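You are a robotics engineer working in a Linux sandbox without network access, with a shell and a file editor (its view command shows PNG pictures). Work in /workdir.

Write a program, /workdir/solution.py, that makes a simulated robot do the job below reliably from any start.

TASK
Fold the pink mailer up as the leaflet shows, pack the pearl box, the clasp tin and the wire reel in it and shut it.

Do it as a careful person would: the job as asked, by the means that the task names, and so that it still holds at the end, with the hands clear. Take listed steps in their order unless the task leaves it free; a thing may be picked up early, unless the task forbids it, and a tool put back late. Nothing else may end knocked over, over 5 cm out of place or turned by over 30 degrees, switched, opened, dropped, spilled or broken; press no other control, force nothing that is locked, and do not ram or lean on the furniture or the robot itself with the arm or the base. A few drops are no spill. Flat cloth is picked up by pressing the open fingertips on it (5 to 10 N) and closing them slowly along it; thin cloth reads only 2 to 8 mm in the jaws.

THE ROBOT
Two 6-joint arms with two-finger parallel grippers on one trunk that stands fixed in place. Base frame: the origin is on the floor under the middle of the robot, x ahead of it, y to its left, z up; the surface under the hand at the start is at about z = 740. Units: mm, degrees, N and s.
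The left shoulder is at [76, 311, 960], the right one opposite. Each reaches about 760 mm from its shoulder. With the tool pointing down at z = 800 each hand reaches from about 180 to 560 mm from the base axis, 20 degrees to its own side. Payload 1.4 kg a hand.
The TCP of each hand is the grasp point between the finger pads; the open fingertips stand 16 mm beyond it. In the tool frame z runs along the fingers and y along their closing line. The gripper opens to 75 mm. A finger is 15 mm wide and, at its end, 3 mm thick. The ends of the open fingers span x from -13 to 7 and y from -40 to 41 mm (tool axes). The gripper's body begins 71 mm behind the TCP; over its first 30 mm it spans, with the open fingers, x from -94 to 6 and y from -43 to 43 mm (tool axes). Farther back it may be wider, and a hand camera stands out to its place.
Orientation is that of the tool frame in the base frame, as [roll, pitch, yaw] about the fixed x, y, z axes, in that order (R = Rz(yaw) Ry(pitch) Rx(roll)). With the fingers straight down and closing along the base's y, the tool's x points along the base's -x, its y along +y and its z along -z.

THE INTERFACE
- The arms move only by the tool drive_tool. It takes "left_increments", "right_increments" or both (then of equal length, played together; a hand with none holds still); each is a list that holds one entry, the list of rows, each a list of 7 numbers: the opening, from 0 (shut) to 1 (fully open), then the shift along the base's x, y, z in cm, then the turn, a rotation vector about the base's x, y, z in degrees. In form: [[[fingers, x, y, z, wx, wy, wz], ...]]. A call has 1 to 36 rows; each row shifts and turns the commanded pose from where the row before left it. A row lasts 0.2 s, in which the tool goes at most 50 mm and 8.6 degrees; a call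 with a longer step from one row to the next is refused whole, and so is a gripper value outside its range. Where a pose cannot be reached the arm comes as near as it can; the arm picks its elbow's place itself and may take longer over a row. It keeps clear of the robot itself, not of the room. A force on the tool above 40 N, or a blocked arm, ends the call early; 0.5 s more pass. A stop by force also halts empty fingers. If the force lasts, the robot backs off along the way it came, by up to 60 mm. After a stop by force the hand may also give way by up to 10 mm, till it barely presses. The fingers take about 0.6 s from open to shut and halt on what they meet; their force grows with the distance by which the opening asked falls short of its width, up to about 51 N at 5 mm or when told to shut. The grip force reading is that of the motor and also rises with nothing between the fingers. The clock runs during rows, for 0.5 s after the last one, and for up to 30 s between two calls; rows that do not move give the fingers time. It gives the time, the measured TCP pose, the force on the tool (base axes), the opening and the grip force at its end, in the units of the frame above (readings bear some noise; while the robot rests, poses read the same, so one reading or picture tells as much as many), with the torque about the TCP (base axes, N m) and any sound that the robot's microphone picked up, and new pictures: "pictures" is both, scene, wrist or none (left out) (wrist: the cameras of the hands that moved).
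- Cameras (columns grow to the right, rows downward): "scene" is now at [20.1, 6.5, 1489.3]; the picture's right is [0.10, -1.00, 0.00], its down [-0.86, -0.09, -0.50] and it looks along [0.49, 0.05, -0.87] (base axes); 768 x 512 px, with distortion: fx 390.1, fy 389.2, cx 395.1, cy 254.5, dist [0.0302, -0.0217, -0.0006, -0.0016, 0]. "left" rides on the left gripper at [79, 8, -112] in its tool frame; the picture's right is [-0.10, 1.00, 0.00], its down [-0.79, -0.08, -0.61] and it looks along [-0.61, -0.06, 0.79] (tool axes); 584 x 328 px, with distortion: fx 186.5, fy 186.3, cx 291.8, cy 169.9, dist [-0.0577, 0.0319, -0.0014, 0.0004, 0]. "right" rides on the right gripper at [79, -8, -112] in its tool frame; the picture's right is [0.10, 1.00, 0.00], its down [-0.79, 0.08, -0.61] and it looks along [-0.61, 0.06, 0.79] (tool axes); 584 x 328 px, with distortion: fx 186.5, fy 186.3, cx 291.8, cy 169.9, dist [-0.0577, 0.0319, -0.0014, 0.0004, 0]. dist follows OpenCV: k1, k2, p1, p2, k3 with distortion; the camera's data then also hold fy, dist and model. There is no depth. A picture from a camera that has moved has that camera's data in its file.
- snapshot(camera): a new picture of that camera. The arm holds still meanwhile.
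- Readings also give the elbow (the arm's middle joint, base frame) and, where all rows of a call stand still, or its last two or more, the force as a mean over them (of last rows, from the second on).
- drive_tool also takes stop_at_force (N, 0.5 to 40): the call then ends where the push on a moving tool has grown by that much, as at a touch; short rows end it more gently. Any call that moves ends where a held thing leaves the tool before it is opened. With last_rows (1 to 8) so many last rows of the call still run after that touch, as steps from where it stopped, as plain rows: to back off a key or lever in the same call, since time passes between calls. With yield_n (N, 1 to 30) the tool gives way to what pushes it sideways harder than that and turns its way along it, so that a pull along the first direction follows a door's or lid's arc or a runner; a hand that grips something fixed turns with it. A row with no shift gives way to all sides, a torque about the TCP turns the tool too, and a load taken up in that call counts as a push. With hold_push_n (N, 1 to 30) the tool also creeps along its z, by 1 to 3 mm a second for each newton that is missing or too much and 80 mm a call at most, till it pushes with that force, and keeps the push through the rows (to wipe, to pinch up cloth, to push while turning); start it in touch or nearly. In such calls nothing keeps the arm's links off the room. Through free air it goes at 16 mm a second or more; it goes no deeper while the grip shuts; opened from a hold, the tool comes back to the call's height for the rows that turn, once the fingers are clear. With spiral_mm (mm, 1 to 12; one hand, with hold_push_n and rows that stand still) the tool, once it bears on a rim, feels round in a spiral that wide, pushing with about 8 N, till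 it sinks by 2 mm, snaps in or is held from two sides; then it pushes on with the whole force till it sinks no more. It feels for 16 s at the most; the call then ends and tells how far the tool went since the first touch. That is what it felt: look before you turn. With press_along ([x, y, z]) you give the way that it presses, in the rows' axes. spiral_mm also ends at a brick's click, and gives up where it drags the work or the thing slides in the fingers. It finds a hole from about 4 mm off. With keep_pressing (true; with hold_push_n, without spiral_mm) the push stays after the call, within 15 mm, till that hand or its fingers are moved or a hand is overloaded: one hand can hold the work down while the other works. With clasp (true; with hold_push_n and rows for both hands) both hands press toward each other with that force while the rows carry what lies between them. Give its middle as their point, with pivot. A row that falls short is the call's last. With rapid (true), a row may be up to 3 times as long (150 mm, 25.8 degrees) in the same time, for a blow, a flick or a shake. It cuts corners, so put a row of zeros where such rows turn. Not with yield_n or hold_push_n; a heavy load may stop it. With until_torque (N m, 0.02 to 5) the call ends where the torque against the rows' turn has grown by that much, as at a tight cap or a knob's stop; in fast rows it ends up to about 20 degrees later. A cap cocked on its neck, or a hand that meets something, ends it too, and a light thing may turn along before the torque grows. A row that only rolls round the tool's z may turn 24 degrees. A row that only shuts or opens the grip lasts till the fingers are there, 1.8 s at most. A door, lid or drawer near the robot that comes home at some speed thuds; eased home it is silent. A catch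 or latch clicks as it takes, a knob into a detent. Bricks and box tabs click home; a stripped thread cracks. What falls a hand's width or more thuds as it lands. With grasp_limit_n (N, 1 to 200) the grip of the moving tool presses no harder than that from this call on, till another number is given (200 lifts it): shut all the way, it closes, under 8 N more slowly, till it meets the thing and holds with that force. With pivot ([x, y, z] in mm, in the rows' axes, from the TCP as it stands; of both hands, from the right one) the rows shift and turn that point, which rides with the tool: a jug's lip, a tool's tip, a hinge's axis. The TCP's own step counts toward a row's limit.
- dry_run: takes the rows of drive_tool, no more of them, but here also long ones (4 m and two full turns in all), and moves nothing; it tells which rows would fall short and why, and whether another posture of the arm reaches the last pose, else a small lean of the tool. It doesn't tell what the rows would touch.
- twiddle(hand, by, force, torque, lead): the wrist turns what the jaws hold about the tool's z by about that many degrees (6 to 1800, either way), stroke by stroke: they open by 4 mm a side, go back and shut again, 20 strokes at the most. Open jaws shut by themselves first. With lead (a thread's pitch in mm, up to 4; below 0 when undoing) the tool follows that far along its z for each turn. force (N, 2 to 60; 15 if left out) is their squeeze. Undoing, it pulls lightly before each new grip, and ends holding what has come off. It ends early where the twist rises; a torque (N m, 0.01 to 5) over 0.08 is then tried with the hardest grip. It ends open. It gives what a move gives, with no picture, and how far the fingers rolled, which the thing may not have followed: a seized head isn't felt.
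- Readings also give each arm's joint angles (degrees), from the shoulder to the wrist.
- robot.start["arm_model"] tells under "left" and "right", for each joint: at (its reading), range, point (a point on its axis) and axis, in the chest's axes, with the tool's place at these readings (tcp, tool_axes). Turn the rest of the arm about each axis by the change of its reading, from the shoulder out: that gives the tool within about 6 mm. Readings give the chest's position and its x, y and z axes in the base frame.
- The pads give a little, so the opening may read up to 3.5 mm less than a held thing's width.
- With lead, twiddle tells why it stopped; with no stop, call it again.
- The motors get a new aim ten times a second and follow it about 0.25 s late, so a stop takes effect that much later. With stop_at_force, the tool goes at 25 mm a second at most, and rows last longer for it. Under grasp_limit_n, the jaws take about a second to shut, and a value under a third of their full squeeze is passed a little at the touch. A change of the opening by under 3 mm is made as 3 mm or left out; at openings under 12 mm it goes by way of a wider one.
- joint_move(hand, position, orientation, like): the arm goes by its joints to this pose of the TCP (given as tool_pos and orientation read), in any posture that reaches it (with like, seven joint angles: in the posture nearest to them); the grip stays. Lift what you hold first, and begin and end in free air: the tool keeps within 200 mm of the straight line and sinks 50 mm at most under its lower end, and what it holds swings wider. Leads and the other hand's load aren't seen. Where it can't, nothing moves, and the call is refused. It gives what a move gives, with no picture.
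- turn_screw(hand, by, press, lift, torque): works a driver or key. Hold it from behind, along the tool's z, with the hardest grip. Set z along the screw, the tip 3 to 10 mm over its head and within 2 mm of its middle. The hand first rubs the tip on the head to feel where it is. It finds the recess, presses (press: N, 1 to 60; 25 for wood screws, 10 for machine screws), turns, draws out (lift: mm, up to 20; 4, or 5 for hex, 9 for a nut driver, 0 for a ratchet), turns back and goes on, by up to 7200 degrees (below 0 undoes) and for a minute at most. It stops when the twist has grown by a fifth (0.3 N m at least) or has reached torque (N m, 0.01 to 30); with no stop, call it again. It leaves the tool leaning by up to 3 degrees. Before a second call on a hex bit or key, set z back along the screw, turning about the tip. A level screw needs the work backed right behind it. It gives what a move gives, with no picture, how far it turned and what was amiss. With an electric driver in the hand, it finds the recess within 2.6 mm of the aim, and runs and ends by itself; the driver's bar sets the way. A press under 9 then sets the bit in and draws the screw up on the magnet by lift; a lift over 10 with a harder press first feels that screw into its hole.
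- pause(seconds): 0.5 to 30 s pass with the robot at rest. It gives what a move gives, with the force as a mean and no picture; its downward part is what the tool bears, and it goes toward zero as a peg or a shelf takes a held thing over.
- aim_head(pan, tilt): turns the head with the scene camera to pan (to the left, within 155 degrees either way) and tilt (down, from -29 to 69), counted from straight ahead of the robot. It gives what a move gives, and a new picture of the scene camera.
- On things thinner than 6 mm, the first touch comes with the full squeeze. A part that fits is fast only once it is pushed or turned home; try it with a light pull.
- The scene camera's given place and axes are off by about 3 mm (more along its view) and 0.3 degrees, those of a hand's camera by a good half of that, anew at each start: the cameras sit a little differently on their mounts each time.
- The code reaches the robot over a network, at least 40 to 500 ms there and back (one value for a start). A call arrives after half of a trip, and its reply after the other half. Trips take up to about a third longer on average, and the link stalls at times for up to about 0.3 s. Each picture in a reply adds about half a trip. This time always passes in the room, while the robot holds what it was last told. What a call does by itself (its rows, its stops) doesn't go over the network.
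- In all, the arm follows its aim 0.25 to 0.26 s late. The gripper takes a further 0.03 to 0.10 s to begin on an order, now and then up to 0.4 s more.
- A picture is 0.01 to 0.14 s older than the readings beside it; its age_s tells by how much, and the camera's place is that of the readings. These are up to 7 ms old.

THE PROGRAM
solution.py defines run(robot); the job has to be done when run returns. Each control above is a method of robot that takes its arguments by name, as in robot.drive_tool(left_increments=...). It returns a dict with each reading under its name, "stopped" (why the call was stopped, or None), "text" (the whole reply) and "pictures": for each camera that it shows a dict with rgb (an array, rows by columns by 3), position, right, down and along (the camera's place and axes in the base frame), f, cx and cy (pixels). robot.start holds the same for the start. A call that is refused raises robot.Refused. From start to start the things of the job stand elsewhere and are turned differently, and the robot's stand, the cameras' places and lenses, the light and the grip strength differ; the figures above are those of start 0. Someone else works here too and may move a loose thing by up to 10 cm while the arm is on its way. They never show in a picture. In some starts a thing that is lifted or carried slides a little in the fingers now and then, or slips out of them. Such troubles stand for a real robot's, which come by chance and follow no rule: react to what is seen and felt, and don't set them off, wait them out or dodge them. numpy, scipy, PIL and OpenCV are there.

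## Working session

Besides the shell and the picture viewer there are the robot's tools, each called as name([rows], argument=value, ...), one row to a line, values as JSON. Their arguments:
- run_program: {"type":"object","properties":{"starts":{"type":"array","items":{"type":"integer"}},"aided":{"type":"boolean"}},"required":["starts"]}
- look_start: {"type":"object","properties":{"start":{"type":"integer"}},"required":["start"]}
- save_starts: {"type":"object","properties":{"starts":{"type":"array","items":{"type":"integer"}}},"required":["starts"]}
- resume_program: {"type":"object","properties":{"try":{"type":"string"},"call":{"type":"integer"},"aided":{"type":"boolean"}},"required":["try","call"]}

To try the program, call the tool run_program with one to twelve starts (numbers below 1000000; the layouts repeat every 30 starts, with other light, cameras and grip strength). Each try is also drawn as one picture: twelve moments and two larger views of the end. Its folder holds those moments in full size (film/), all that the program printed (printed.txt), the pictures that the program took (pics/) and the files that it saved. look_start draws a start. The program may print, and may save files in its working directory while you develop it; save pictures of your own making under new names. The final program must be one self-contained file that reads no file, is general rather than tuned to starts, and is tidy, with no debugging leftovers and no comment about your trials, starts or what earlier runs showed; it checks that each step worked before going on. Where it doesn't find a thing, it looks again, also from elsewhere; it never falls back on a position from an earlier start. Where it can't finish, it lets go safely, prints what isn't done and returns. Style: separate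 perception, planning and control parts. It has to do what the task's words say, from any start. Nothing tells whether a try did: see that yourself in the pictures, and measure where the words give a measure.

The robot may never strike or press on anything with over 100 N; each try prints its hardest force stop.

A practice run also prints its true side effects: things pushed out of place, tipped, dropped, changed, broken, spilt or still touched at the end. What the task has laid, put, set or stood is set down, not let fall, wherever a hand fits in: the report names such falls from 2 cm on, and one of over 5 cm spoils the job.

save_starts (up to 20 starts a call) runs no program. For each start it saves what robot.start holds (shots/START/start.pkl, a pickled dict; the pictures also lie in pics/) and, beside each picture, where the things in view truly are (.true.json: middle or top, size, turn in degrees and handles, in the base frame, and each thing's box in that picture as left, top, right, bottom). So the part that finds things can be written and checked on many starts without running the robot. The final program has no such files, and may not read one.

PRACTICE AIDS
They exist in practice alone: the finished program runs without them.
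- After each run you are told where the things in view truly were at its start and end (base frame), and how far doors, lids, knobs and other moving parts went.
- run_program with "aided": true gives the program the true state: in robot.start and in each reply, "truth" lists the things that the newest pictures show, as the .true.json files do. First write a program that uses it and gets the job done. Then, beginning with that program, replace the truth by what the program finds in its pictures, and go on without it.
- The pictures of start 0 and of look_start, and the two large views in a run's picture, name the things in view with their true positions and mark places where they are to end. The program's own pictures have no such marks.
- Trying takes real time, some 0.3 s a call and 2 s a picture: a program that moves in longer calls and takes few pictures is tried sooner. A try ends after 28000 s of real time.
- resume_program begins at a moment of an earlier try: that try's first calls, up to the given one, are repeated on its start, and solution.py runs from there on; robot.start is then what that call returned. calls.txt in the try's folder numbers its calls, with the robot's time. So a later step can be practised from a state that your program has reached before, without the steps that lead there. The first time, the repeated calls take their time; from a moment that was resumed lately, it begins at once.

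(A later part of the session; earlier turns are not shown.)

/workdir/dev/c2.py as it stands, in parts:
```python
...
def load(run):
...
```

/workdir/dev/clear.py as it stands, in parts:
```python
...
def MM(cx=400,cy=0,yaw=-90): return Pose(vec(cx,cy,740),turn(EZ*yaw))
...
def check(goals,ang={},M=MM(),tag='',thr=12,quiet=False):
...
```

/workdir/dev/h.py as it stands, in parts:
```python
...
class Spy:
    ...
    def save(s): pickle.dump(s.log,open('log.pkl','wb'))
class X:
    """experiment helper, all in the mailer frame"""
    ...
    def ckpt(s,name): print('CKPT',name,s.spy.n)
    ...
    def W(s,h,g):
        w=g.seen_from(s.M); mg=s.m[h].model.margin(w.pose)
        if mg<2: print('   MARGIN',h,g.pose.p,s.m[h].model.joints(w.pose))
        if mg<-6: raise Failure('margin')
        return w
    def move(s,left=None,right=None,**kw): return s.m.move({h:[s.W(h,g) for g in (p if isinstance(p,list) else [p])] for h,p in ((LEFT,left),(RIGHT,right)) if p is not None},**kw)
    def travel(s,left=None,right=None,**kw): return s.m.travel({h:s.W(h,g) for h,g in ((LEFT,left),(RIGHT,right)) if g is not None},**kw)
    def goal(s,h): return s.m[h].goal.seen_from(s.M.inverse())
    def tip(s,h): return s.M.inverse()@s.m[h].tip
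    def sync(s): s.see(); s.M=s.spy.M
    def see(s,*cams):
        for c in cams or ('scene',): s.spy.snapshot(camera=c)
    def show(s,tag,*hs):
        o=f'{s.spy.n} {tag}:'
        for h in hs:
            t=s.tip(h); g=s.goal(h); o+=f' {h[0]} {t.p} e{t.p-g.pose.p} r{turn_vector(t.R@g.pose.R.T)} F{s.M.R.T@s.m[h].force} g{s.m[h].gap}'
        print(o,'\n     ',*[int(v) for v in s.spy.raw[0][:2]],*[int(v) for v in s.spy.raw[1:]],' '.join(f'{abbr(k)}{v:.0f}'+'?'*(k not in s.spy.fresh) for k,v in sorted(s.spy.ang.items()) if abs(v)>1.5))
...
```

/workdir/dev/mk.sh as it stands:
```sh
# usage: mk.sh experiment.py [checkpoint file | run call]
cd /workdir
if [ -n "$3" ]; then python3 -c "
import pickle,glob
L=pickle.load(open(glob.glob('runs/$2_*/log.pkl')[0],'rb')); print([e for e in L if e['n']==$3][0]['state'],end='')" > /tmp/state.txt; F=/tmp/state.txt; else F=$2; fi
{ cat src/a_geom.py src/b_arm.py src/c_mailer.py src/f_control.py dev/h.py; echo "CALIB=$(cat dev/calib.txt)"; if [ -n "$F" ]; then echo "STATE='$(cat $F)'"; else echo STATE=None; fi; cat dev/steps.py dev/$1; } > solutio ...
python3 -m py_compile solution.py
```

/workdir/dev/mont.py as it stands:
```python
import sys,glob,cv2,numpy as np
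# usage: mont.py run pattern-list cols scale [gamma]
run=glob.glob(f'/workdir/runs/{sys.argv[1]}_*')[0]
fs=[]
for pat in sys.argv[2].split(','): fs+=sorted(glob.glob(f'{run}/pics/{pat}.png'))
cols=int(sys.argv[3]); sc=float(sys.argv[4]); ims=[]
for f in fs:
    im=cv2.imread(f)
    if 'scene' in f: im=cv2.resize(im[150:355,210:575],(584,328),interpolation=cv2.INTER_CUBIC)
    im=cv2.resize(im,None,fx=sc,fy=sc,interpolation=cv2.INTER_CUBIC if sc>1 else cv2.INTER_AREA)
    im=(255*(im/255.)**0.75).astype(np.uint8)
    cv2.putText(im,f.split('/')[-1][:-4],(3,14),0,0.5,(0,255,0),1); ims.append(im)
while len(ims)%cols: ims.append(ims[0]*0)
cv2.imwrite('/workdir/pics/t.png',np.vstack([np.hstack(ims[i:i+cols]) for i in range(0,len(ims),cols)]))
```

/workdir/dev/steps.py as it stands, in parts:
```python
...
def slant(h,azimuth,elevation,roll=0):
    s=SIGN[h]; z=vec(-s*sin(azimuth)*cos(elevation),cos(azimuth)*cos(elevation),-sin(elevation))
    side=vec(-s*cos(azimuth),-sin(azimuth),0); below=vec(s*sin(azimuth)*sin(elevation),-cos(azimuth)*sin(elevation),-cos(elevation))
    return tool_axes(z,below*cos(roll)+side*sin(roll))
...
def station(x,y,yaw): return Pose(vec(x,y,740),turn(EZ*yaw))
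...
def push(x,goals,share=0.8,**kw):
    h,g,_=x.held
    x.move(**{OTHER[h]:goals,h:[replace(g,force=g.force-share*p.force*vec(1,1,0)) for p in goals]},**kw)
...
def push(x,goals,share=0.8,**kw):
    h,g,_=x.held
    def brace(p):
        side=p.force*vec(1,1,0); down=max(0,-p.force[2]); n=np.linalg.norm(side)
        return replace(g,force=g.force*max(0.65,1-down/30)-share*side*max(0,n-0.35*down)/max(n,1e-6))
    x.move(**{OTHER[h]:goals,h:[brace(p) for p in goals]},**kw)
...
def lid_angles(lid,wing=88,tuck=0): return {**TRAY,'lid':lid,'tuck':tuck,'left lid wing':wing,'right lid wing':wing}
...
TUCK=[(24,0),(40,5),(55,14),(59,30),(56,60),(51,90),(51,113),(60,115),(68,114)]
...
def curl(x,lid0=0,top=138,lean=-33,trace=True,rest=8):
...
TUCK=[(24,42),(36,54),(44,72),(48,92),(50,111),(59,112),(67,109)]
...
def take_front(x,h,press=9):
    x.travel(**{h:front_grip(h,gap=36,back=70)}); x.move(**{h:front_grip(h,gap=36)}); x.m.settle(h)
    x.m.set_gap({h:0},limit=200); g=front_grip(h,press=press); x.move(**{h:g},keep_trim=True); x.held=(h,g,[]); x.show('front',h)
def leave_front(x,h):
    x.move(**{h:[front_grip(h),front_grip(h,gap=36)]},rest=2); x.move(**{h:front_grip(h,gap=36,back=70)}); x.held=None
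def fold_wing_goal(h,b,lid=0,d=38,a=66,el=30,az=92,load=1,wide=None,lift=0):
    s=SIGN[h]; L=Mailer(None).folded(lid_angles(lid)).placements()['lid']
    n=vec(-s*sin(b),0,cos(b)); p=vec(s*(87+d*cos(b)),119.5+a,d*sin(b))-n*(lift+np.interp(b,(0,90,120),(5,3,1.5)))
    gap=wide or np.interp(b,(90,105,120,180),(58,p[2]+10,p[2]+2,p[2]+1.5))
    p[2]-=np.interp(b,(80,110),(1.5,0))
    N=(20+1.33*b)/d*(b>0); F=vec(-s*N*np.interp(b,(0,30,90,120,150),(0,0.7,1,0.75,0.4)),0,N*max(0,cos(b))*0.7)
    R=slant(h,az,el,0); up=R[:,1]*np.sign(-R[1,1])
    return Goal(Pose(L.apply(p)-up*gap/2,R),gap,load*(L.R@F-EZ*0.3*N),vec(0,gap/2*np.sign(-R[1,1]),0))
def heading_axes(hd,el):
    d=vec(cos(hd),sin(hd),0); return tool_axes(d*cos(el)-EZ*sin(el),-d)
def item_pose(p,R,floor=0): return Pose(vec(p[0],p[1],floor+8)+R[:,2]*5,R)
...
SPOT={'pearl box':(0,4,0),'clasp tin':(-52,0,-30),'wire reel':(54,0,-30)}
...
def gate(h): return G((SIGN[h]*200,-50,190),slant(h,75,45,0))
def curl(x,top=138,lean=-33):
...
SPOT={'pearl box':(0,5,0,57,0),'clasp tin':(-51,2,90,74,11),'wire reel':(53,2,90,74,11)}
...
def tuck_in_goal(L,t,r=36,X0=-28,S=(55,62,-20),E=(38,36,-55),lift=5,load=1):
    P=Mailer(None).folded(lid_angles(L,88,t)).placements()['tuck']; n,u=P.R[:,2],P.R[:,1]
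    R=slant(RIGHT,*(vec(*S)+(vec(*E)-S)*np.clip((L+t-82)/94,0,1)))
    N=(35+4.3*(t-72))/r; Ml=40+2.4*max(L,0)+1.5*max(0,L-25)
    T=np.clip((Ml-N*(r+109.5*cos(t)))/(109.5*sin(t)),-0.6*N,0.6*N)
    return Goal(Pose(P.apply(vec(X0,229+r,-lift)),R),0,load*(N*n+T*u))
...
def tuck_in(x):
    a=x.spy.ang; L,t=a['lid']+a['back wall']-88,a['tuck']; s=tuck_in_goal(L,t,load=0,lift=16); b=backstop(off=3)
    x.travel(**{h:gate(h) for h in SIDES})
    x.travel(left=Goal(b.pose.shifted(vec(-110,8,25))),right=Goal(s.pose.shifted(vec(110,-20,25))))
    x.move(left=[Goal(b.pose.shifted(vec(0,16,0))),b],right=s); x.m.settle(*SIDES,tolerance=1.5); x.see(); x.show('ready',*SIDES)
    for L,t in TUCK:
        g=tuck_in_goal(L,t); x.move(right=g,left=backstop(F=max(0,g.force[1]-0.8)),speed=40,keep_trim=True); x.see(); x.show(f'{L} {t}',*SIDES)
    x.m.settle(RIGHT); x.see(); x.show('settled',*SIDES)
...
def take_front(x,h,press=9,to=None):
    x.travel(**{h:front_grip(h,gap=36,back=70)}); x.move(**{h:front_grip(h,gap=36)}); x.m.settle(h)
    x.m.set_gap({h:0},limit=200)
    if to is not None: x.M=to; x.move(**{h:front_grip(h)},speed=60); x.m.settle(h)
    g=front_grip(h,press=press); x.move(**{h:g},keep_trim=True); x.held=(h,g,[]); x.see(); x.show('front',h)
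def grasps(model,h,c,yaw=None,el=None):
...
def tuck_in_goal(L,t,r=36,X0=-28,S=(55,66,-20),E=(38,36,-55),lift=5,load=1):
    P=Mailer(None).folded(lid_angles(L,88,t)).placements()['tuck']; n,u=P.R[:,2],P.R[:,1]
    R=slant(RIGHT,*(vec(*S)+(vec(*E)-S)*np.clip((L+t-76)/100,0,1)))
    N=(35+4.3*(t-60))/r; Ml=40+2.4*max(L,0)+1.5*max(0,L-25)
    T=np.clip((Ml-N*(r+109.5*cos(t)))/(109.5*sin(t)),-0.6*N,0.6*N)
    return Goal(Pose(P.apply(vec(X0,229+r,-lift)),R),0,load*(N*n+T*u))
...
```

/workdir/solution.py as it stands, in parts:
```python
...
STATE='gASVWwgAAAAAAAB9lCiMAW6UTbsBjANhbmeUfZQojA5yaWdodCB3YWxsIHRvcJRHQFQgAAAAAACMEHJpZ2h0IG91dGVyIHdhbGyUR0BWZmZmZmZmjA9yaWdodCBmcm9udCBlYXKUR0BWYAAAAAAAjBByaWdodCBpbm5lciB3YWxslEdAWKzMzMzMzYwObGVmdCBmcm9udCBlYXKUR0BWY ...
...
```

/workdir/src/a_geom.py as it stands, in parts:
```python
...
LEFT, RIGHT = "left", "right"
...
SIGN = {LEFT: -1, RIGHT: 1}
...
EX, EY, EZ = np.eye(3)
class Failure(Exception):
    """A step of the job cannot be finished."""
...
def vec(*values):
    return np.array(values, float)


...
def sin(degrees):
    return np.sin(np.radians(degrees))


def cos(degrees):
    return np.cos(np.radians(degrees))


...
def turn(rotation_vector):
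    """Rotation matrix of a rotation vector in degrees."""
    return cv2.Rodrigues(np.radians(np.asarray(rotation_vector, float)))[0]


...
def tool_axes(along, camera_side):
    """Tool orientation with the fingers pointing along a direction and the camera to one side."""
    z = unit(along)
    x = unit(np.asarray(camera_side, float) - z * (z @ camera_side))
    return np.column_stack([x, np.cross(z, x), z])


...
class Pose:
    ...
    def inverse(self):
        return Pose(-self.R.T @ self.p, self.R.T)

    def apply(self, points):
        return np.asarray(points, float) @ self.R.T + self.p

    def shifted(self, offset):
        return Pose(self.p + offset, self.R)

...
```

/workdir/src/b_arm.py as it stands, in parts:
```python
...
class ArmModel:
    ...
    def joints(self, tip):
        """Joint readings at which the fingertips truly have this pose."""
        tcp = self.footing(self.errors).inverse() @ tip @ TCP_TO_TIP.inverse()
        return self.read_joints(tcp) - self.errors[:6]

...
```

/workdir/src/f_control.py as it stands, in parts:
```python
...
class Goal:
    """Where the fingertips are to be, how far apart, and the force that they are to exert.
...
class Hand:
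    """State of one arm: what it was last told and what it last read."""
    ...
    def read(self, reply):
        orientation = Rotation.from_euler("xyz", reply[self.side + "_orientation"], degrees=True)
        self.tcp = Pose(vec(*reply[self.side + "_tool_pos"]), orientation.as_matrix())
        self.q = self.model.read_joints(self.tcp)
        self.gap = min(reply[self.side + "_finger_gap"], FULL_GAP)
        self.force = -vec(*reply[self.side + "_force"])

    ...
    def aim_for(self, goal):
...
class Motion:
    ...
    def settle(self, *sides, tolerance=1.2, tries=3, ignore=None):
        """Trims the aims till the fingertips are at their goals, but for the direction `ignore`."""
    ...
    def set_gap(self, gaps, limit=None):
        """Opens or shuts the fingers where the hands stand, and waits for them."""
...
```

resume_program(try="072_start8", call=443, aided=true)

```text
start 8: the program ran to its end; ended at 870 s after 61 calls; force stops 0; side effects: pearl box was let fall 3 cm into its place; picture: runs/073_start8/film.png
truly, at the start (base frame, mm): pink mailer middle [394.0, -21.0, 741.0], turned -88.0 degrees; pearl box middle [666.0, 266.0, 748.0], turned 91.0 degrees; pink mailer inside top [398.0, -21.0, 743.0], turned -88.0 degrees; clasp tin middle [423.0, 296.0, 748.0], turned 148.0 degrees; wire reel middle [491.0, -398.0, 748.0], turned 29.0 degrees; pink mailer right wall top middle [400.0, -186.0, 741.0], turned to 0.0 degrees (shut 90.0, open 0.0); pink mailer right outer wall middle [399.0, -151.0, 741.0], turned to -0.0 degrees (shut 90.0, open 0.0); pink mailer right front ear middle [312.0, -144.0, 741.0], turned to -0.0 degrees (shut 90.0, open 0.0); pink mailer right inner wall middle [402.0, -220.0, 741.0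], turned to 0.0 degrees (shut 90.0, open 0.0); pink mailer left front ear middle [303.0, 95.0, 741.0], turned to -0.0 degrees (shut 90.0, open 0.0); pink mailer left outer wall middle [389.0, 109.0, 741.0], turned to -0.0 degrees (shut 90.0, open 0.0); pink mailer left wall top middle [387.0, 144.0, 741.0], turned to 0.0 degrees (shut 90.0, open 0.0); pink mailer right back ear middle [485.0, -138.0, 741.0], turned to 0.0 degrees (shut 90.0, open 0.0); pink mailer left inner wall middle [386.0, 178.0, 741.0], turned to 0.0 degrees (shut 90.0, open 0.0); pink mailer front wall middle [306.0, -25.0, 741.0], turned to 0.0 degrees (shut 90.0, open 0.0); pink mailer left back ear middle [476.0, 102.0, 741.0], turned to 0.0 degrees (shut 90.0, open 0.0)
truly, at the end (base frame, mm): pink mailer middle [412.0, 22.0, 741.0], turned -95.0 degrees; pearl box middle [667.0, 256.0, 748.0], turned 137.0 degrees; pink mailer inside top [416.0, 22.0, 743.0], turned -95.0 degrees; clasp tin middle [424.0, 268.0, 748.0], turned 147.0 degrees; wire reel middle [414.0, -33.0, 751.0], turned 128.0 degrees; pink mailer left lid wing middle [454.0, 110.0, 860.0], turned to 78.4 degrees (shut 90.0, open 0.0); pink mailer left wall top middle [420.0, 117.0, 805.0], turned to 81.1 degrees (shut 90.0, open 0.0); pink mailer tuck flap middle [469.0, 17.0, 942.0], turned to -0.7 degrees (shut 90.0, open 0.0); pink mailer left outer wall middle [421.0, 120.0, 773.0], turned to 89.6 degrees (shut 90.0, open 0.0); pink mailer left inner wall middle [420.0, 113.0, 775.0], turned to 98.2 degrees (shut 90.0, open 0.0); pink mailer right lid wing middle [457.0, -93.0, 860.0], turned to 2.8 degrees (shut 90.0, open 0.0); pink mailer lid middle [468.0, 17.0, 859.0], turned to -1.0 degrees (shut 90.0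, open 0.0); pink mailer back wall middle [468.0, 17.0, 773.0], turned to 90.4 degrees (shut 90.0, open 0.0); pink mailer right wall top middle [403.0, -73.0, 805.0], turned to 80.6 degrees (shut 90.0, open 0.0); pink mailer front wall middle [356.0, 27.0, 773.0], turned to 90.3 degrees (shut 90.0, open 0.0); pink mailer right inner wall middle [404.0, -69.0, 775.0], turned to 98.7 degrees (shut 90.0, open 0.0)
truly, parts that move: pink mailer right wall top turns from 90 (shut) to 0 (open) degrees: 0 at the start, 0 to 80.6 on the way, 80.6 at the end; pink mailer right outer wall turns from 90 (shut) to 0 (open) degrees: -0 at the start, -0 to 89.6 on the way, 89.6 at the end; pink mailer right front ear turns from 90 (shut) to 0 (open) degrees: -0 at the start, -0 to -0 on the way, -0 at the end; pink mailer right inner wall turns from 90 (shut) to 0 (open) degrees: 0 at the start, 0 to 98.8 on the way, 98.7 at the end; pink mailer left front ear turns from 90 (shut) to 0 (open) degrees: -0 at the start, -0 to -0 on the way, -0 at the end; pink mailer left outer wall turns from 90 (shut) to 0 (open) degrees: -0 at the start, -0 to 89.6 on the way, 89.6 at the end; pink mailer left wall top turns from 90 (shut) to 0 (open) degrees: 0 at the start, 0 to 81.1 on the way, 81.1 at the end; pink mailer right back ear turns from 90 (shut) to 0 (open) degrees: 0 at the start, 0 to 0 on the way, 0 at the end
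E90? RFE90? RIW99 RLW2 ROW90 RWT80
463 90: r [ 86.2  44.9 116.8] e[-7.3 -5.9 -4.6] r[-1.   0.2  1.1] F[-0.5 -2.1  0.6] g58.1 
      428 12 -89 0 BW91 FW89? LBE90? LFE90? LIW98 LOW90 LWT81 RBE90? RFE90? RIW99 RLW4 ROW90 RWT80
465 118: r [ 66.9  35.  115.3] e[-6.8 -7.1 -6.1] r[-0.6  0.1  1. ] F[0.  1.  1.8] g36.1 
      416 22 -93 0 BW91 FW89? LBE90? LFE90? LIW98 LOW90 LWT81 lid2 RBE90? RFE90? RIW99 RLW3 ROW90 RWT80
467 140: r [ 56.6  37.2 113.9] e[-5.3 -8.4 -7.8] r[-1.5  0.   0.9] F[-1.1  1.5 -0.8] g26.0 
      412 24 -94 0 BW91 FW89 LBE90? LFE90? LIW98? LOW90 LWT81 RBE90? RFE90? RIW99 RLW3 ROW90 RWT80
470 off: r [179.4  54.8 119.7] e[ 0.5 -0.1 -1.8] r[-0.1  0.  -0.1] F[1.4 1.3 0.6] g58.1 
      412 24 -94 0 BW91 FW89? LBE90? LFE90? LIW98 LOW90 LWT81 RBE90? RFE90? RIW99 RLW3 ROW90 RWT80
   ! 474 left hand out of reach, approached as far as the arm can: row 3 (row 3: joint 4 at its end (1 is at the shoulder); short by 12.0 mm and 1.0 degrees)
CKPT right wing 475
483 front: r [ 39.6 -57.3  39.1] e[ 1.6 -0.3 -0.9] r[-0.4 -0.2  0.1] F[-1.1  1.2 -7.1] g2.4 
      411 23 -94 0 BW91 FW90 LBE90? LFE90? LIW98 LOW90 LWT81 RBE90? RFE90? RIW99 RLW3 ROW90 RWT80
   MARGIN left [-182.   105.   133.1] [  -8.6   60.2   59.7   84.6   11.5 -117.7]
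489 45: l [-120.7   69.4  122.3] e[-1.8  5.2  0.6] r[1.7 0.4 0.6] F[ 4.1 -4.6  2. ] g58.3 
      411 24 -94 1 BW91 FW91 LBE90? LFE90? LIW98 LLW17 LOW90 LWT81 lid7 RBE90? RFE90? RIW99 RLW3 ROW90 RWT80
491 90: l [-94.   55.6 118.8] e[-0.5  5.3 -2.3] r[0.8 0.7 0.8] F[ 4.  -2.6  0.9] g58.3 
      411 23 -94 1 BW91 FW91 LBE90? LFE90? LIW98 LLW86 LOW90 LWT81 lid5 RBE90? RFE90? RIW99 RLW3 ROW90 RWT80
493 118: l [-75.2  43.3 116.5] e[-1.5  1.6 -4.7] r[-0.1  0.9  1.1] F[0.8 2.6 0.2] g36.1 
      411 23 -95 0 BW91 FW90 LBE90? LFE90? LIW98 LLW120 LOW90 LWT81 lid2 RBE90? RFE90? RIW99 RLW3 ROW90 RWT81
495 140: l [-65.8  48.4 116.8] e[-3.8  3.1 -4.8] r[-0.5  0.7  1.6] F[ 3.   3.5 -2.5] g26.4 
      412 22 -95 0 BW91 FW90 LBE90? LFE90? LIW98 LLW137 LOW90 LWT81 RBE90? RFE90? RIW99 RLW3 ROW90 RWT81
   MARGIN left [-178.9   54.5  121.3] [  -9.7   50.9   81.2   76.6   12.  -121.9]
498 off: l [-178.2   51.4  122.2] e[ 0.7 -3.1  0.9] r[-5.4 -0.9  1.3] F[-3.6  2.6  0.4] g57.6 
      412 22 -95 0 BW90 FW90 LBE90? LFE90? LIW98 LLW78 LOW90 LWT81 RBE90? RFE90? RIW99 RLW3 ROW90 RWT81
CKPT left wing 502
   MARGIN left [-138.   74.   75.] [ -0.7  80.5  31.7  86.4  28.  -21.9]
   MARGIN right [-28.   76.7 209.6] [ 40.2  61.6  13.5  78.1  86.4 -27. ]
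FAIL margin
```

```bash
cd /workdir; cut -c1-260 runs/073_start8/printed.txt | head -14; head -3 runs/073_start8/calls.txt; sed -n 338,350p runs/073_start8/calls.txt;  sed -n 338,350p runs/072_start8/calls.txt; wc -l runs/07[23]*/calls.txt; python3 dev/mont.py 073 '*scene' 4 0.7
```

```text
450 held: r [ 63.7  72.1 168.5] e[1.7 1.7 5.8] r[ 1.4  0.1 -0.3] F[-1.2  0.3 -6.5] g0.0 l [-239.   120.3   59.3] e[-201.   177.3   19.3] r[-13.1   9.2  17.7] F[-0.3 -0.9 -0.1] g0.0 
      439 -1 -86 0 BW89 FW90? LBE90? LFE90? LIW98 LOW90 LWT81 RBE90? RFE90? RIW99 RLW-3 ROW90 RWT80
453 fwd: r [ 59.7  -0.8 180.6] e[-2.3  3.8  0.7] r[ 0.9  0.3 -0.2] F[-0.5 -0.3 -0.7] g0.0 
      432 6 -87 0 BW89? FW89 LBE90? LFE90? LIW98 LOW90 LWT81 RBE90? RFE90? RIW99 RLW2 ROW90 RWT80
455 off: r [138.9  -3.5 202.7] e[-1.9  4.   1.4] r[0.6 0.7 0. ] F[ 0.8 -0.   0.4] g29.9 
      432 6 -87 0 BW91 FW89? LBE90? LFE90? LIW98 LOW90 LWT81 RBE90? RFE90? RIW99 RLW2 ROW90 RWT80
CKPT curled 455
461 45: r [113.   53.7 115.5] e[ -5.9 -10.9  -6.3] r[-2.3  0.7  0.9] F[-0.8 -0.2  0.5] g58.1 
      432 8 -87 0 BW91 FW89? LBE90? LFE90? LIW98 LOW90 LWT81 RBE90? RFE90? RIW99 RLW2 ROW90 RWT80
463 90: r [ 86.2  44.9 116.8] e[-7.3 -5.9 -4.6] r[-1.   0.2  1.1] F[-0.5 -2.1  0.6] g58.1 
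      428 12 -89 0 BW91 FW89? LBE90? LFE90? LIW98 LOW90 LWT81 RBE90? RFE90? RIW99 RLW4 ROW90 RWT80
465 118: r [ 66.9  35.  115.3] e[-6.8 -7.1 -6.1] r[-0.6  0.1  1. ] F[0.  1.  1.8] g36.1 
      416 22 -93 0 BW91 FW89? LBE90? LFE90? LIW98 LOW90 LWT81 lid2 RBE90? RFE90? RIW99 RLW3 ROW90 RWT80
467 140: r [ 56.6  37.2 113.9] e[-5.3 -8.4 -7.8] r[-1.5  0.   0.9] F[-1.1  1.5 -0.8] g26.0 
1 3.8 s drive_tool
2 4.0 s snapshot
3 8.7 s drive_tool
338 605.9 s drive_tool
339 608.8 s drive_tool
340 613.1 s drive_tool
341 613.2 s snapshot
342 618.6 s drive_tool
343 619.6 s drive_tool
344 620.8 s drive_tool
345 621.8 s drive_tool
346 622.9 s drive_tool
347 624.0 s drive_tool
348 625.1 s drive_tool
349 626.6 s drive_tool
350 629.3 s drive_tool
338 605.9 s drive_tool
339 608.8 s drive_tool
340 613.1 s drive_tool
341 613.2 s snapshot
342 618.6 s drive_tool
343 619.6 s drive_tool
344 620.8 s drive_tool
345 621.8 s drive_tool
346 622.9 s drive_tool
347 624.0 s drive_tool
348 625.1 s drive_tool
349 626.6 s drive_tool
350 629.3 s drive_tool
  443 runs/072_start8/calls.txt
  504 runs/073_start8/calls.txt
  947 total
```

View /workdir/pics/t.png

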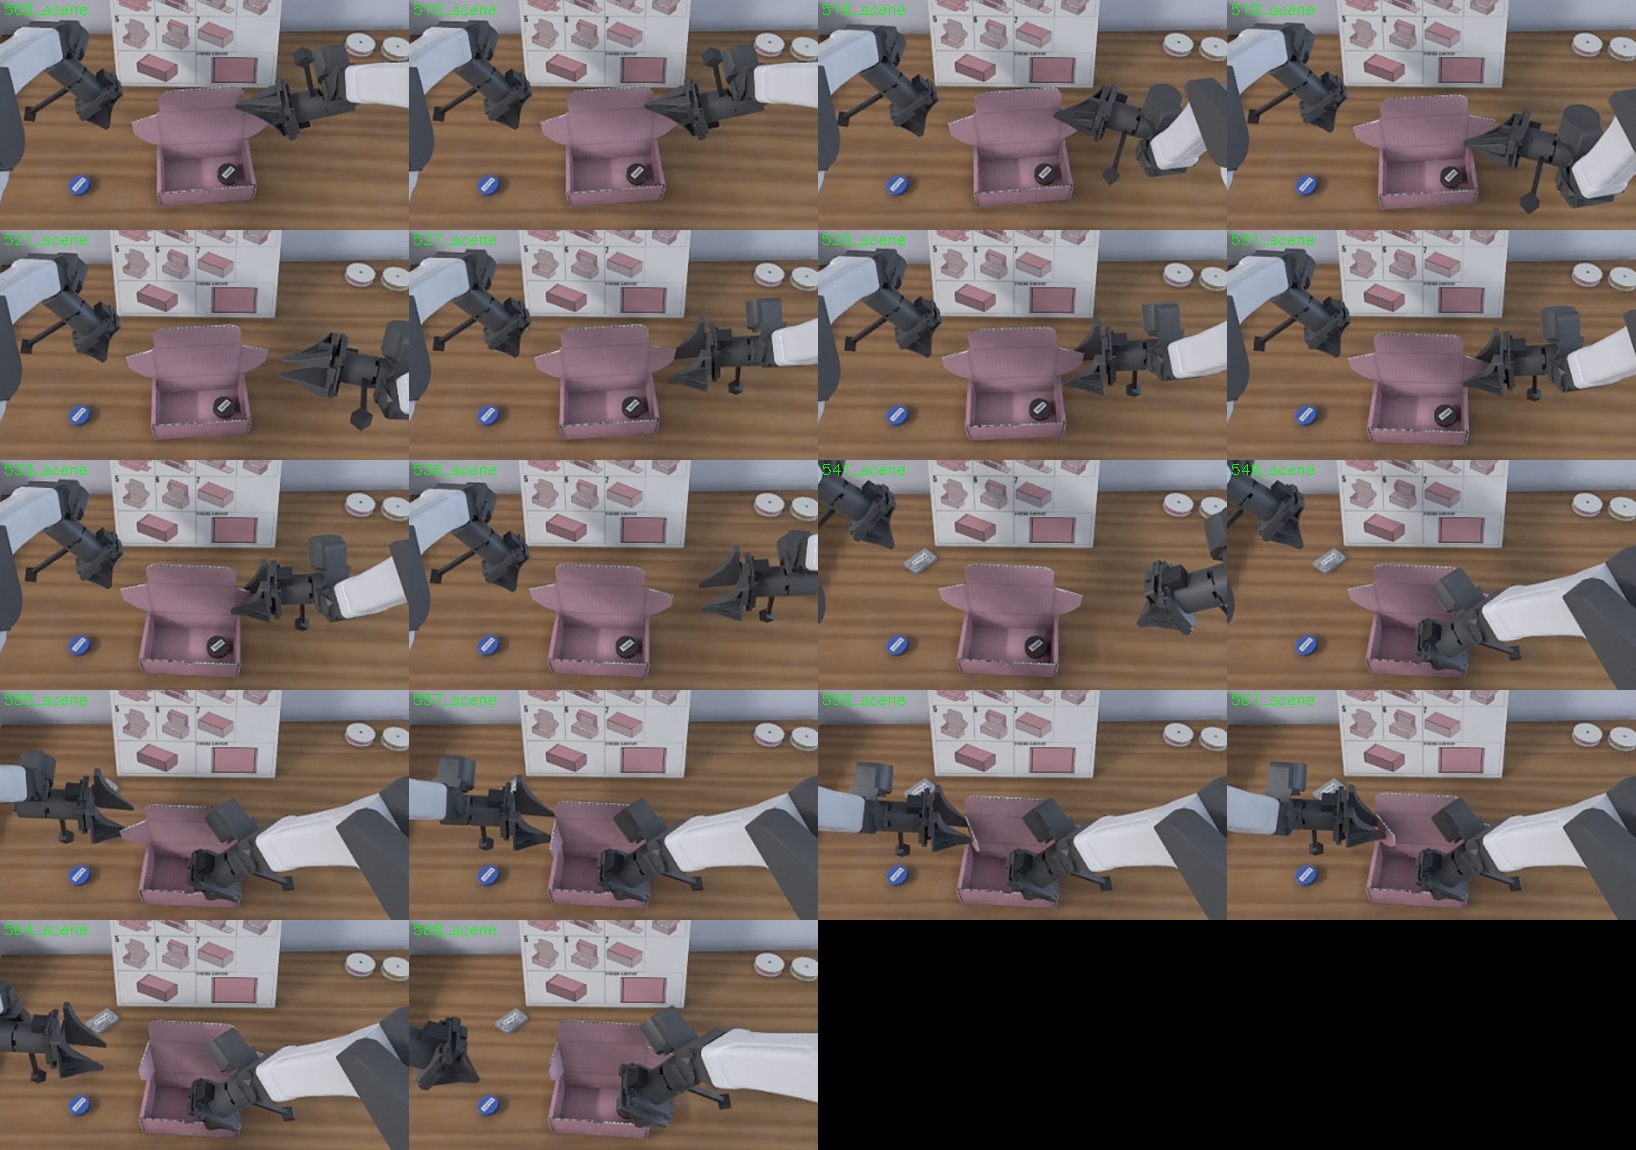

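```bash
cd /workdir; diff <(head -443 runs/072_start8/calls.txt) <(head -443 runs/073_start8/calls.txt) | head -8; python3 - <<'E'
exec(open('/workdir/dev/clear.py').read())
import pickle
np.set_printoptions(precision=1)
L=pickle.load(open('runs/072_start8/log.pkl','rb'))
for e in L[1:22]:
    r=e['r']
    if 'left_force' not in r: continue
    h=Hand(LEFT,r); h.model.errors=e['errors'][LEFT]; t=h.model.tip(h.q); print(e['n'],t.p,h.q,r['left_force'],r['time_s'],r['left_finger_gap'])
E
```

```text
351,443c351,443
< 351 630.8 s drive_tool
< 352 635.6 s drive_tool
< 353 636.7 s drive_tool
< 354 637.8 s drive_tool
< 355 639.1 s drive_tool
< 356 640.2 s drive_tool
< 357 641.5 s drive_tool
342 [673.  262.5 809.8] [ -2.6  63.4  49.7  37.8  56.3 -64.8] [1.0, -0.4, 1.5] 618.6 68.2
343 [667.  263.4 805.1] [ -2.8  63.3  50.4  38.6  56.1 -65.7] [2.1, -0.3, -0.2] 619.6 68.2
344 [667.8 262.  812.1] [ -2.6  61.6  52.6  36.9  56.2 -65.5] [7.4, 1.2, -0.9] 620.8 68.2
345 [666.6 262.4 777.5] [ -2.6  63.5  57.2  29.9  56.1 -65.5] [-5.5, -1.4, 1.6] 621.8 68.2
346 [666.5 262.6 767.4] [ -2.6  65.9  54.3  31.8  56.1 -65.4] [-3.6, -1.4, -0.2] 622.9 68.2
347 [667.4 263.3 767.8] [ -2.7  65.7  54.7  31.2  56.2 -65. ] [0.7, 0.9, -0.4] 624.0 68.2
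348 [668.2 262.4 770.8] [ -2.5  65.9  53.6  32.4  56.4 -65.1] [-7.7, -0.6, 0.8] 625.1 68.2
349 [670.  263.8 756.7] [ -2.6  67.4  53.9  30.1  56.5 -65.1] [-0.8, 0.6, 0.5] 626.6 68.2
350 [671.7 264.  755.3] [ -2.7  67.8  53.7  29.6  56.3 -65.1] [0.8, 0.8, 0.3] 629.3 46.2
351 [667.1 260.8 812.6] [ -2.5  61.9  51.8  37.8  56.2 -65.3] [8.7, 0.9, -0.9] 630.8 46.2
352 [501.1 439.4 806.9] [-18.1  27.4 117.   -4.4  88.8  -2.4] [2.5, -0.4, 0.4] 635.6 46.2
353 [501.7 439.4 762.4] [-18.   34.5 119.4 -14.4  88.8  -2.3] [0.6, 0.7, 0.2] 636.7 46.2
354 [505.1 440.7 761.6] [-18.   35.1 118.9 -15.   88.9  -2. ] [-0.7, 0.2, 0.4] 637.8 46.2
355 [506.7 442.8 761.5] [-18.5  35.5 118.4 -14.9  88.3  -1.9] [-0.6, -0.3, 1.9] 639.1 46.2
356 [507.  442.9 761.1] [-18.6  35.6 118.3 -15.   87.9  -1.9] [-2.2, -1.1, 6.2] 640.2 46.2
357 [517.4 447.3 760.5] [-18.6  36.9 118.2 -18.9  88.1  -2.1] [0.2, -0.2, 7.6] 641.5 46.2
358 [509.7 444.9 748. ] [-18.6  38.3 118.1 -17.8  88.2  -2.2] [-2.1, -1.0, 4.7] 643.2 68.2
359 [501.2 437.6 822.4] [-18.   24.9 116.8  -2.3  88.8  -2. ] [0.3, 0.0, -1.4] 644.5 68.2
360 [266.8 399.5 935.2] [-22.7  -0.4 112.1  67.7  88.6 -24.7] [-0.2, -0.5, -0.7] 648.2 68.2
362 [511.4 444.5 807.8] [-19.4  32.3 105.1   9.4  84.3  -8.9] [-2.1, -0.3, 0.5] 652.0 68.2
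```

```bash
cd /workdir; python3 - <<'E'
s=open('dev/steps.py').read()
s+='''
def land(x,h,g,speed=30):
    a=x.m[h]; a.trim=a.trim+a.model.joints(a.goal.pose)-a.model.joints(a.tip); old=a.model.joints(a.goal.pose)-a.model.joints(a.tip)
    a.goal=replace(a.goal,pose=a.tip); a.trim=a.aim-a.aim_for(a.goal); x.m.move({h:[g]},speed=speed,keep_trim=True)
def pick(x,h,name,el=None):
    it=x.spy.items[name]; c=vec(*it['centre'][:2]); o=grasps(x.m[h].model,h,c,it['yaw'] if name=='pearl box' else None,el)[0]; P=o[-1]; print(name,np.round(o[:-1]))
    x.m.travel({h:Goal(P.shifted(EZ*70),68)}); x.m.move({h:[Goal(P.shifted(EZ*22),68)]}); land(x,h,Goal(P,68)); print('miss',x.m[h].tip.p-P.p); x.m.set_gap({h:0},limit=30)
    x.m.move({h:[Goal(P.shifted(EZ*60))]}); print('up',x.m[h].gap,x.m[h].force)
    if x.m[h].gap<35: raise Failure('missed')
    return o
def put(x,h,o,to):
    model=x.m[h].model; hd=np.degrees(np.arctan2(*(vec(*to)-model.foot[:2])[::-1])); R=turn(vec(cos(hd),sin(hd),0)*o[3]*0)@heading_axes(hd,o[2]); P=item_pose(to,R,740+abs(o[3])*0.45)
    x.m.travel({h:Goal(P.shifted(EZ*60))}); x.m.move({h:[Goal(P.shifted(EZ*16))]}); land(x,h,Goal(P.shifted(EZ)))
    x.m.set_gap({h:68}); x.m.move({h:[Goal(P.shifted(EZ*70),68)]}); x.m.travel({h:Goal(Pose(vec(270,-SIGN[h]*400,930),tool_axes(-EZ,-EX)),68)}); x.see()
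def place(x,h,name):
    X0,Y0,az,el,lean=SPOT[name]; P=item_pose((X0,Y0),turn(EX*lean)@slant(h,az,el,0),3+lean*0.4); w=x.m[h].gap+9
    way=[vec(SIGN[h]*110,-50,130),vec(0,-25,95),vec(0,-6,55)]
    x.travel(**{h:Goal(P.shifted(way[0]))}); x.move(**{h:[Goal(P.shifted(v)) for v in way[1:]]+[Goal(P.shifted(EZ*18))]},speed=90)
    land(x,h,x.W(h,Goal(P.shifted(EZ)))); x.show('placed',h); x.m.set_gap({h:w})
    x.move(**{h:[Goal(P.shifted(v),w) for v in way[::-1]]}); x.see()
    it=x.spy.items[name]; print(name,x.M.inverse().apply(vec(*it['centre'])),it['yaw'],it['tilt'])
def fold_wing(x,h,top=138,trace=True):
    L=x.spy.ang['lid']+x.spy.ang['back wall']-88; fg=lambda b,**k: fold_wing_goal(h,b,L,d=36,a=60,az=84,el=np.interp(b,(85,120),(28,17)),**k); s=fg(-22,load=0)
    x.travel(**{h:Goal(s.pose.shifted(vec(SIGN[h]*50,0,15)),s.gap)}); x.move(**{h:s}); x.m.settle(h,tolerance=2)
    for seq in ((0,20,45,70,90),(105,118,130,top)):
        push(x,[fg(b) for b in seq],speed=50)
        if trace: x.see(); x.show(f'{seq[-1]}',h)
    x.spy.pause(seconds=3)
    g=fg(70,load=0,lift=6)
    push(x,[fg(b,load=0) for b in (120,105,90)]+[g,Goal(g.pose.shifted(vec(SIGN[h]*60,0,10)),g.gap)],speed=60); x.see(); x.show('off',h)
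'''
open('dev/steps.py','w').write(s)
E
python3 - <<'E'
exec(open('/workdir/dev/clear.py').read())
for M in (MM(412,0),MM(412,-12,-86)):
  h=RIGHT; fg=lambda b,**k: fold_wing_goal(h,b,0,d=36,a=60,az=84,el=np.interp(b,(85,120),(28,17)),**k)
  for b,off in ((-22,(50,0,15)),(45,0),(90,0),(120,0),(138,0),(70,(60,0,10))):
    A=lid_angles(0,0,68); A[h+' lid wing']=max(b,0); g=fg(b); check({h:replace(g,pose=g.pose.shifted(np.array(off)))},A,M,f'{b}')
for L,t in [(-4,66)]+TUCK[:2]: check({h:tuck_in_goal(L,t,lift=16 if L<0 else 5)},lid_angles(L,88,t),MM(412,0))
E
cat > dev/e34.py <<'E'
def run(robot):
    x=X(robot,8,STATE); T=station(412,0,-90)
    try:
        x.sync()
        put(x,LEFT,pick(x,LEFT,'pearl box'),(500,440)); pick(x,LEFT,'pearl box',57); x.travel(left=gate(LEFT)); place(x,LEFT,'pearl box'); x.sync()
        x.travel(left=gate(LEFT)); pick(x,LEFT,'clasp tin',74); x.travel(left=gate(LEFT)); place(x,LEFT,'clasp tin'); x.travel(left=gate(LEFT)); x.sync()
        pick(x,RIGHT,'wire reel',74); x.travel(right=gate(RIGHT)); place(x,RIGHT,'wire reel'); x.travel(right=gate(RIGHT)); x.sync(); x.ckpt('packed')
        take_front(x,LEFT,to=T); curl(x); x.ckpt('curled'); fold_wing(x,RIGHT); x.travel(right=gate(RIGHT)); leave_front(x,LEFT); x.travel(left=gate(LEFT)); x.sync(); x.ckpt('right wing')
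        take_front(x,RIGHT,to=T); fold_wing(x,LEFT); x.travel(left=gate(LEFT)); leave_front(x,RIGHT); x.sync(); x.ckpt('left wing')
        tuck_in(x); x.ckpt('in')
    except Failure as e: print('FAIL',e)
    finally: x.spy.save()
E
sh dev/mk.sh e34.py 058 340
```

```text
-22  r q[ -1.  42.  80.  49.  28. -80.] mg26 wind0 | 
45  r q[  6.  32. 101.  25.  30. -65.] mg27 wind12 | r.finger-right lid wing 6
90  r q[ 10.  29. 107.  15.  30. -58.] mg27 wind12 | r.finger-right lid wing 11
120  r q[ 10.  30. 116.  -9.  23. -45.] mg21 wind11 | r.finger-lid -1, r.finger-right lid wing 2
138  r q[ 12.  31. 116. -11.  24. -43.] mg22 wind10 | r.finger-right lid wing -8, r.finger-lid -2, r.finger-tuck 8
70  r q[ -0.  31.  99.  40.  29. -78.] mg25 wind12 | 
-22  r q[ -2.  49.  66.  64.  28. -89.] mg24 wind0 | 
45  r q[  5.  37.  91.  39.  29. -75.] mg26 wind11 | r.finger-right lid wing 6
90  r q[  8.  34.  99.  28.  28. -68.] mg24 wind13 | r.finger-right lid wing 11
120  r q[  9.  33. 108.   8.  20. -57.] mg17 wind12 | r.finger-lid -1, r.finger-right lid wing 2
138  r q[ 10.  33. 108.   4.  21. -54.] mg18 wind11 | r.finger-right lid wing -8, r.finger-lid -2, r.finger-tuck 8
70  r q[ -1.  38.  88.  54.  28. -89.] mg25 wind12 | 
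  r q[ 40.  44.  49.  64.  84. -34.] mg14 wind11 | 
  r q[ 44.  31.  76.  47.  86. -32.] mg41 wind12 | 
  r q[ 47.  22.  97.  28.  88. -33.] mg59 wind14 | 
```

resume_program(try="058_start8", call=340, aided=true)

```text
start 8: the program ran to its end; ended at 872 s after 149 calls; force stops 0; side effects: mailer back is still touched; picture: runs/074_start8/film.png
truly, at the start (base frame, mm): pink mailer middle [394.0, -21.0, 741.0], turned -88.0 degrees; pearl box middle [666.0, 266.0, 748.0], turned 91.0 degrees; pink mailer inside top [398.0, -21.0, 743.0], turned -88.0 degrees; clasp tin middle [423.0, 296.0, 748.0], turned 148.0 degrees; wire reel middle [491.0, -398.0, 748.0], turned 29.0 degrees; pink mailer right wall top middle [400.0, -186.0, 741.0], turned to 0.0 degrees (shut 90.0, open 0.0); pink mailer right outer wall middle [399.0, -151.0, 741.0], turned to -0.0 degrees (shut 90.0, open 0.0); pink mailer right front ear middle [312.0, -144.0, 741.0], turned to -0.0 degrees (shut 90.0, open 0.0); pink mailer right inner wall middle [402.0, -220.0, 741.0], turned to 0.0 degrees (shut 90.0, open 0.0); pink mailer left front ear middle [303.0, 95.0, 741.0], turned to -0.0 degrees (shut 90.0, open 0.0); pink mailer left outer wall middle [389.0, 109.0, 741.0], turned to -0.0 degrees (shut 90.0, open 0.0); pink mailer left wall top middle [387.0, 144.0, 741.0], turned to 0.0 degrees (shut 90.0, open 0.0); pink mailer right back ear middle [485.0, -138.0, 741.0], turned to 0.0 degrees (shut 90.0, open 0.0); pink mailer left inner wall middle [386.0, 178.0, 741.0], turned to 0.0 degrees (shut 90.0, open 0.0); pink mailer front wall middle [306.0, -25.0, 741.0], turned to 0.0 degrees (shut 90.0, open 0.0); pink mailer left back ear middle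 [476.0, 102.0, 741.0], turned to 0.0 degrees (shut 90.0, open 0.0)
truly, at the end (base frame, mm): pink mailer middle [382.0, 1.0, 741.0], turned -82.0 degrees; pearl box middle [388.0, 2.0, 751.0], turned -172.0 degrees; pink mailer inside top [386.0, 2.0, 743.0], turned -82.0 degrees; clasp tin middle [377.0, 49.0, 751.0], turned 71.0 degrees; wire reel middle [396.0, -50.0, 751.0], turned 141.0 degrees; pink mailer back wall middle [437.0, 9.0, 773.0], turned to 91.0 degrees (shut 90.0, open 0.0); pink mailer front wall middle [326.0, -7.0, 773.0], turned to 90.6 degrees (shut 90.0, open 0.0); pink mailer lid middle [431.0, 8.0, 859.0], turned to 5.4 degrees (shut 90.0, open 0.0); pink mailer left wall top middle [369.0, 96.0, 805.0], turned to 81.2 degrees (shut 90.0, open 0.0); pink mailer left inner wall middle [369.0, 92.0, 775.0], turned to 98.1 degrees (shut 90.0, open 0.0); pink mailer left outer wall middle [368.0, 99.0, 773.0], turned to 89.6 degrees (shut 90.0, open 0.0); pink mailer left lid wing middle [411.0, 116.0, 859.0], turned to 12.4 degrees (shut 90.0, open 0.0); pink mailer tuck flap middle [398.0, 4.0, 921.0], turned to 68.4 degrees (shut 90.0, open 0.0); pink mailer right wall top middle [395.0, -93.0, 805.0], turned to 80.6 degrees (shut 90.0, open 0.0); pink mailer right inner wall middle [395.0, -89.0, 775.0], turned to 98.6 degrees (shut 90.0, open 0.0); pink mailer right outer wall middle [396.0, -96.0, 773.0], turned to 89.6 degrees (shut 90.0, open 0.0)
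truly, parts that move: pink mailer right wall top turns from 90 (shut) to 0 (open) degrees: 0 at the start, 0 to 80.6 on the way, 80.6 at the end; pink mailer right outer wall turns from 90 (shut) to 0 (open) degrees: -0 at the start, -0 to 89.6 on the way, 89.6 at the end; pink mailer right front ear turns from 90 (shut) to 0 (open) degrees: -0 at the start, -0 to -0 on the way, -0 at the end; pink mailer right inner wall turns from 90 (shut) to 0 (open) degrees: 0 at the start, 0 to 98.8 on the way, 98.6 at the end; pink mailer left front ear turns from 90 (shut) to 0 (open) degrees: -0 at the start, -0 to -0 on the way, -0 at the end; pink mailer left outer wall turns from 90 (shut) to 0 (open) degrees: -0 at the start, -0 to 89.6 on the way, 89.6 at the end; pink mailer left wall top turns from 90 (shut) to 0 (open) degrees: 0 at the start, 0 to 81.2 on the way, 81.2 at the end; pink mailer right back ear turns from 90 (shut) to 0 (open) degrees: 0 at the start, 0 to 0 on the way, 0 at the end
0.2 -0.1] F[-0.9  0.9 -0.2] g0.0 
      406 2 -89 0 BW91 FW91 LBE90? LFE90? LIW98 LLW12 LOW90 LWT81 lid2 RBE90? RFE90? RIW99 RLW4? ROW90 RWT81 tuck63
474 12 72: l [-27.4  64.   48.4] e[ 0.6  1.  -1.6] r[-0.4  0.2 -0. ] F[-0.  -1.2  1.3] g0.0 r [-25.9   7.  177.5] e[ 2.1  2.3 -4.7] r[-0.5 -0.6 -0.4] F[ 1.7 -1.6 -3. ] g0.0 
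      406 2 -89 0 BW91 FW91 LBE90? LFE90? LIW98 LLW12 LOW90 LWT81 lid7 RBE90? RFE90? RIW99 RLW4? ROW90 RWT81 tuck81
476 25 80: l [-26.3  61.6  49.3] e[ 1.7 -1.4 -0.7] r[-0.8 -0.2 -0.3] F[-0.2 -5.3  1.2] g0.0 r [-26.1 -10.8 162.9] e[1.9 9.5 0.8] r[ 1.4 -0.5 -1.5] F[ 2.1 -3.1 -3.4] g0.0 
      405 2 -89 0 BW91 FW91 LBE90? LFE90? LIW98 LLW12 LOW90 LWT81 lid15 RBE90? RFE90? RIW99 RLW4 ROW90? RWT81 tuck90
478 38 94: l [-26.   60.5  48.8] e[ 2.  -2.5 -1.2] r[-1.2 -0.1 -0.4] F[ 0.1 -1.8 -0.4] g0.0 r [-25.6 -22.5 140.8] e[ 2.4 14.   7. ] r[ 2.5  0.2 -2.2] F[ 1.8 -1.4 -3.9] g0.0 
      404 2 -88 0 BW91 FW91 LBE90? LFE90? LIW98 LLW12 LOW90 LWT81 lid20 RBE90? RFE90? RIW99 RLW4 ROW90? RWT81 tuck110
480 48 109: l [-24.9  46.8  45.7] e[  3.1 -16.2  -4.3] r[-4.1 -0.  -1. ] F[ 0.5 -0.5  0.6] g0.0 r [ -8.5 -30.9 101.3] e[19.5  9.  -8.7] r[ 0.1 -3.4 -3.2] F[ 0.6 -1.2 -0.7] g0.0 
      392 2 -86 0 BW91 FW91 LBE90? LFE90? LIW98 LLW12 LOW90 LWT81 lid5 RBE90? RFE90? RIW99 RLW4? ROW90 RWT81 tuck68
482 56 114: l [-23.6  36.6  46.9] e[  4.4 -26.4  -3.1] r[-7.3 -0.1 -1.3] F[-0.1  1.1 -0.4] g0.0 r [-10.4 -27.4  92.2] e[17.6 14.9 -2.5] r[ 1.3 -2.2 -4.1] F[ 1.4 -1.  -0.5] g0.0 
      383 1 -82 0 BW91 FW91 LBE90? LFE90? LIW98 LLW12 LOW90 LWT81 lid5 RBE90? RFE90? RIW99 RLW4? ROW90 RWT81 tuck68
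484 63 113: l [-22.9  36.2  48.2] e[  5.1 -26.8  -1.8] r[-7.4 -0.4 -1.4] F[-0.  -0.9  0.1] g0.0 r [-12.2 -30.3  84.2] e[15.8 15.5  1.9] r[ 1.9 -1.7 -4.3] F[ 1.4  0.3 -1.3] g0.0 
      382 1 -82 0 BW91 FW91 LBE90? LFE90? LIW98 LLW12 LOW90 LWT81 lid5 RBE90? RFE90? RIW99 RLW4? ROW90 RWT81 tuck68
486 69 108: l [-23.2  36.3  48.2] e[  4.8 -26.7  -1.8] r[-7.8 -0.1 -1.6] F[-0.4  1.3 -0.6] g0.0 r [-14.1 -33.2  75.8] e[13.9 17.   4. ] r[ 2.2 -1.  -4.2] F[ 0.6  0.2 -1.1] g0.0 
      382 1 -82 0 BW91 FW91 LBE90? LFE90? LIW98 LLW12 LOW90 LWT81 lid5 RBE90? RFE90? RIW99 RLW4? ROW90 RWT81 tuck68
489 settled: l [-23.2  36.4  48.3] e[  4.8 -26.6  -1.7] r[-7.8 -0.2 -1.6] F[-0.4  1.8  0.1] g0.0 r [-28.2 -50.4  71.2] e[-0.2 -0.2 -0.6] r[-0.3 -0.   0.4] F[1.2 0.1 1.1] g0.0 
      382 1 -82 0 BW91 FW91 LBE90? LFE90? LIW98 LLW12 LOW90 LWT81 lid5 RBE90? RFE90? RIW99 RLW4? ROW90 RWT81 tuck68
CKPT in 489
```

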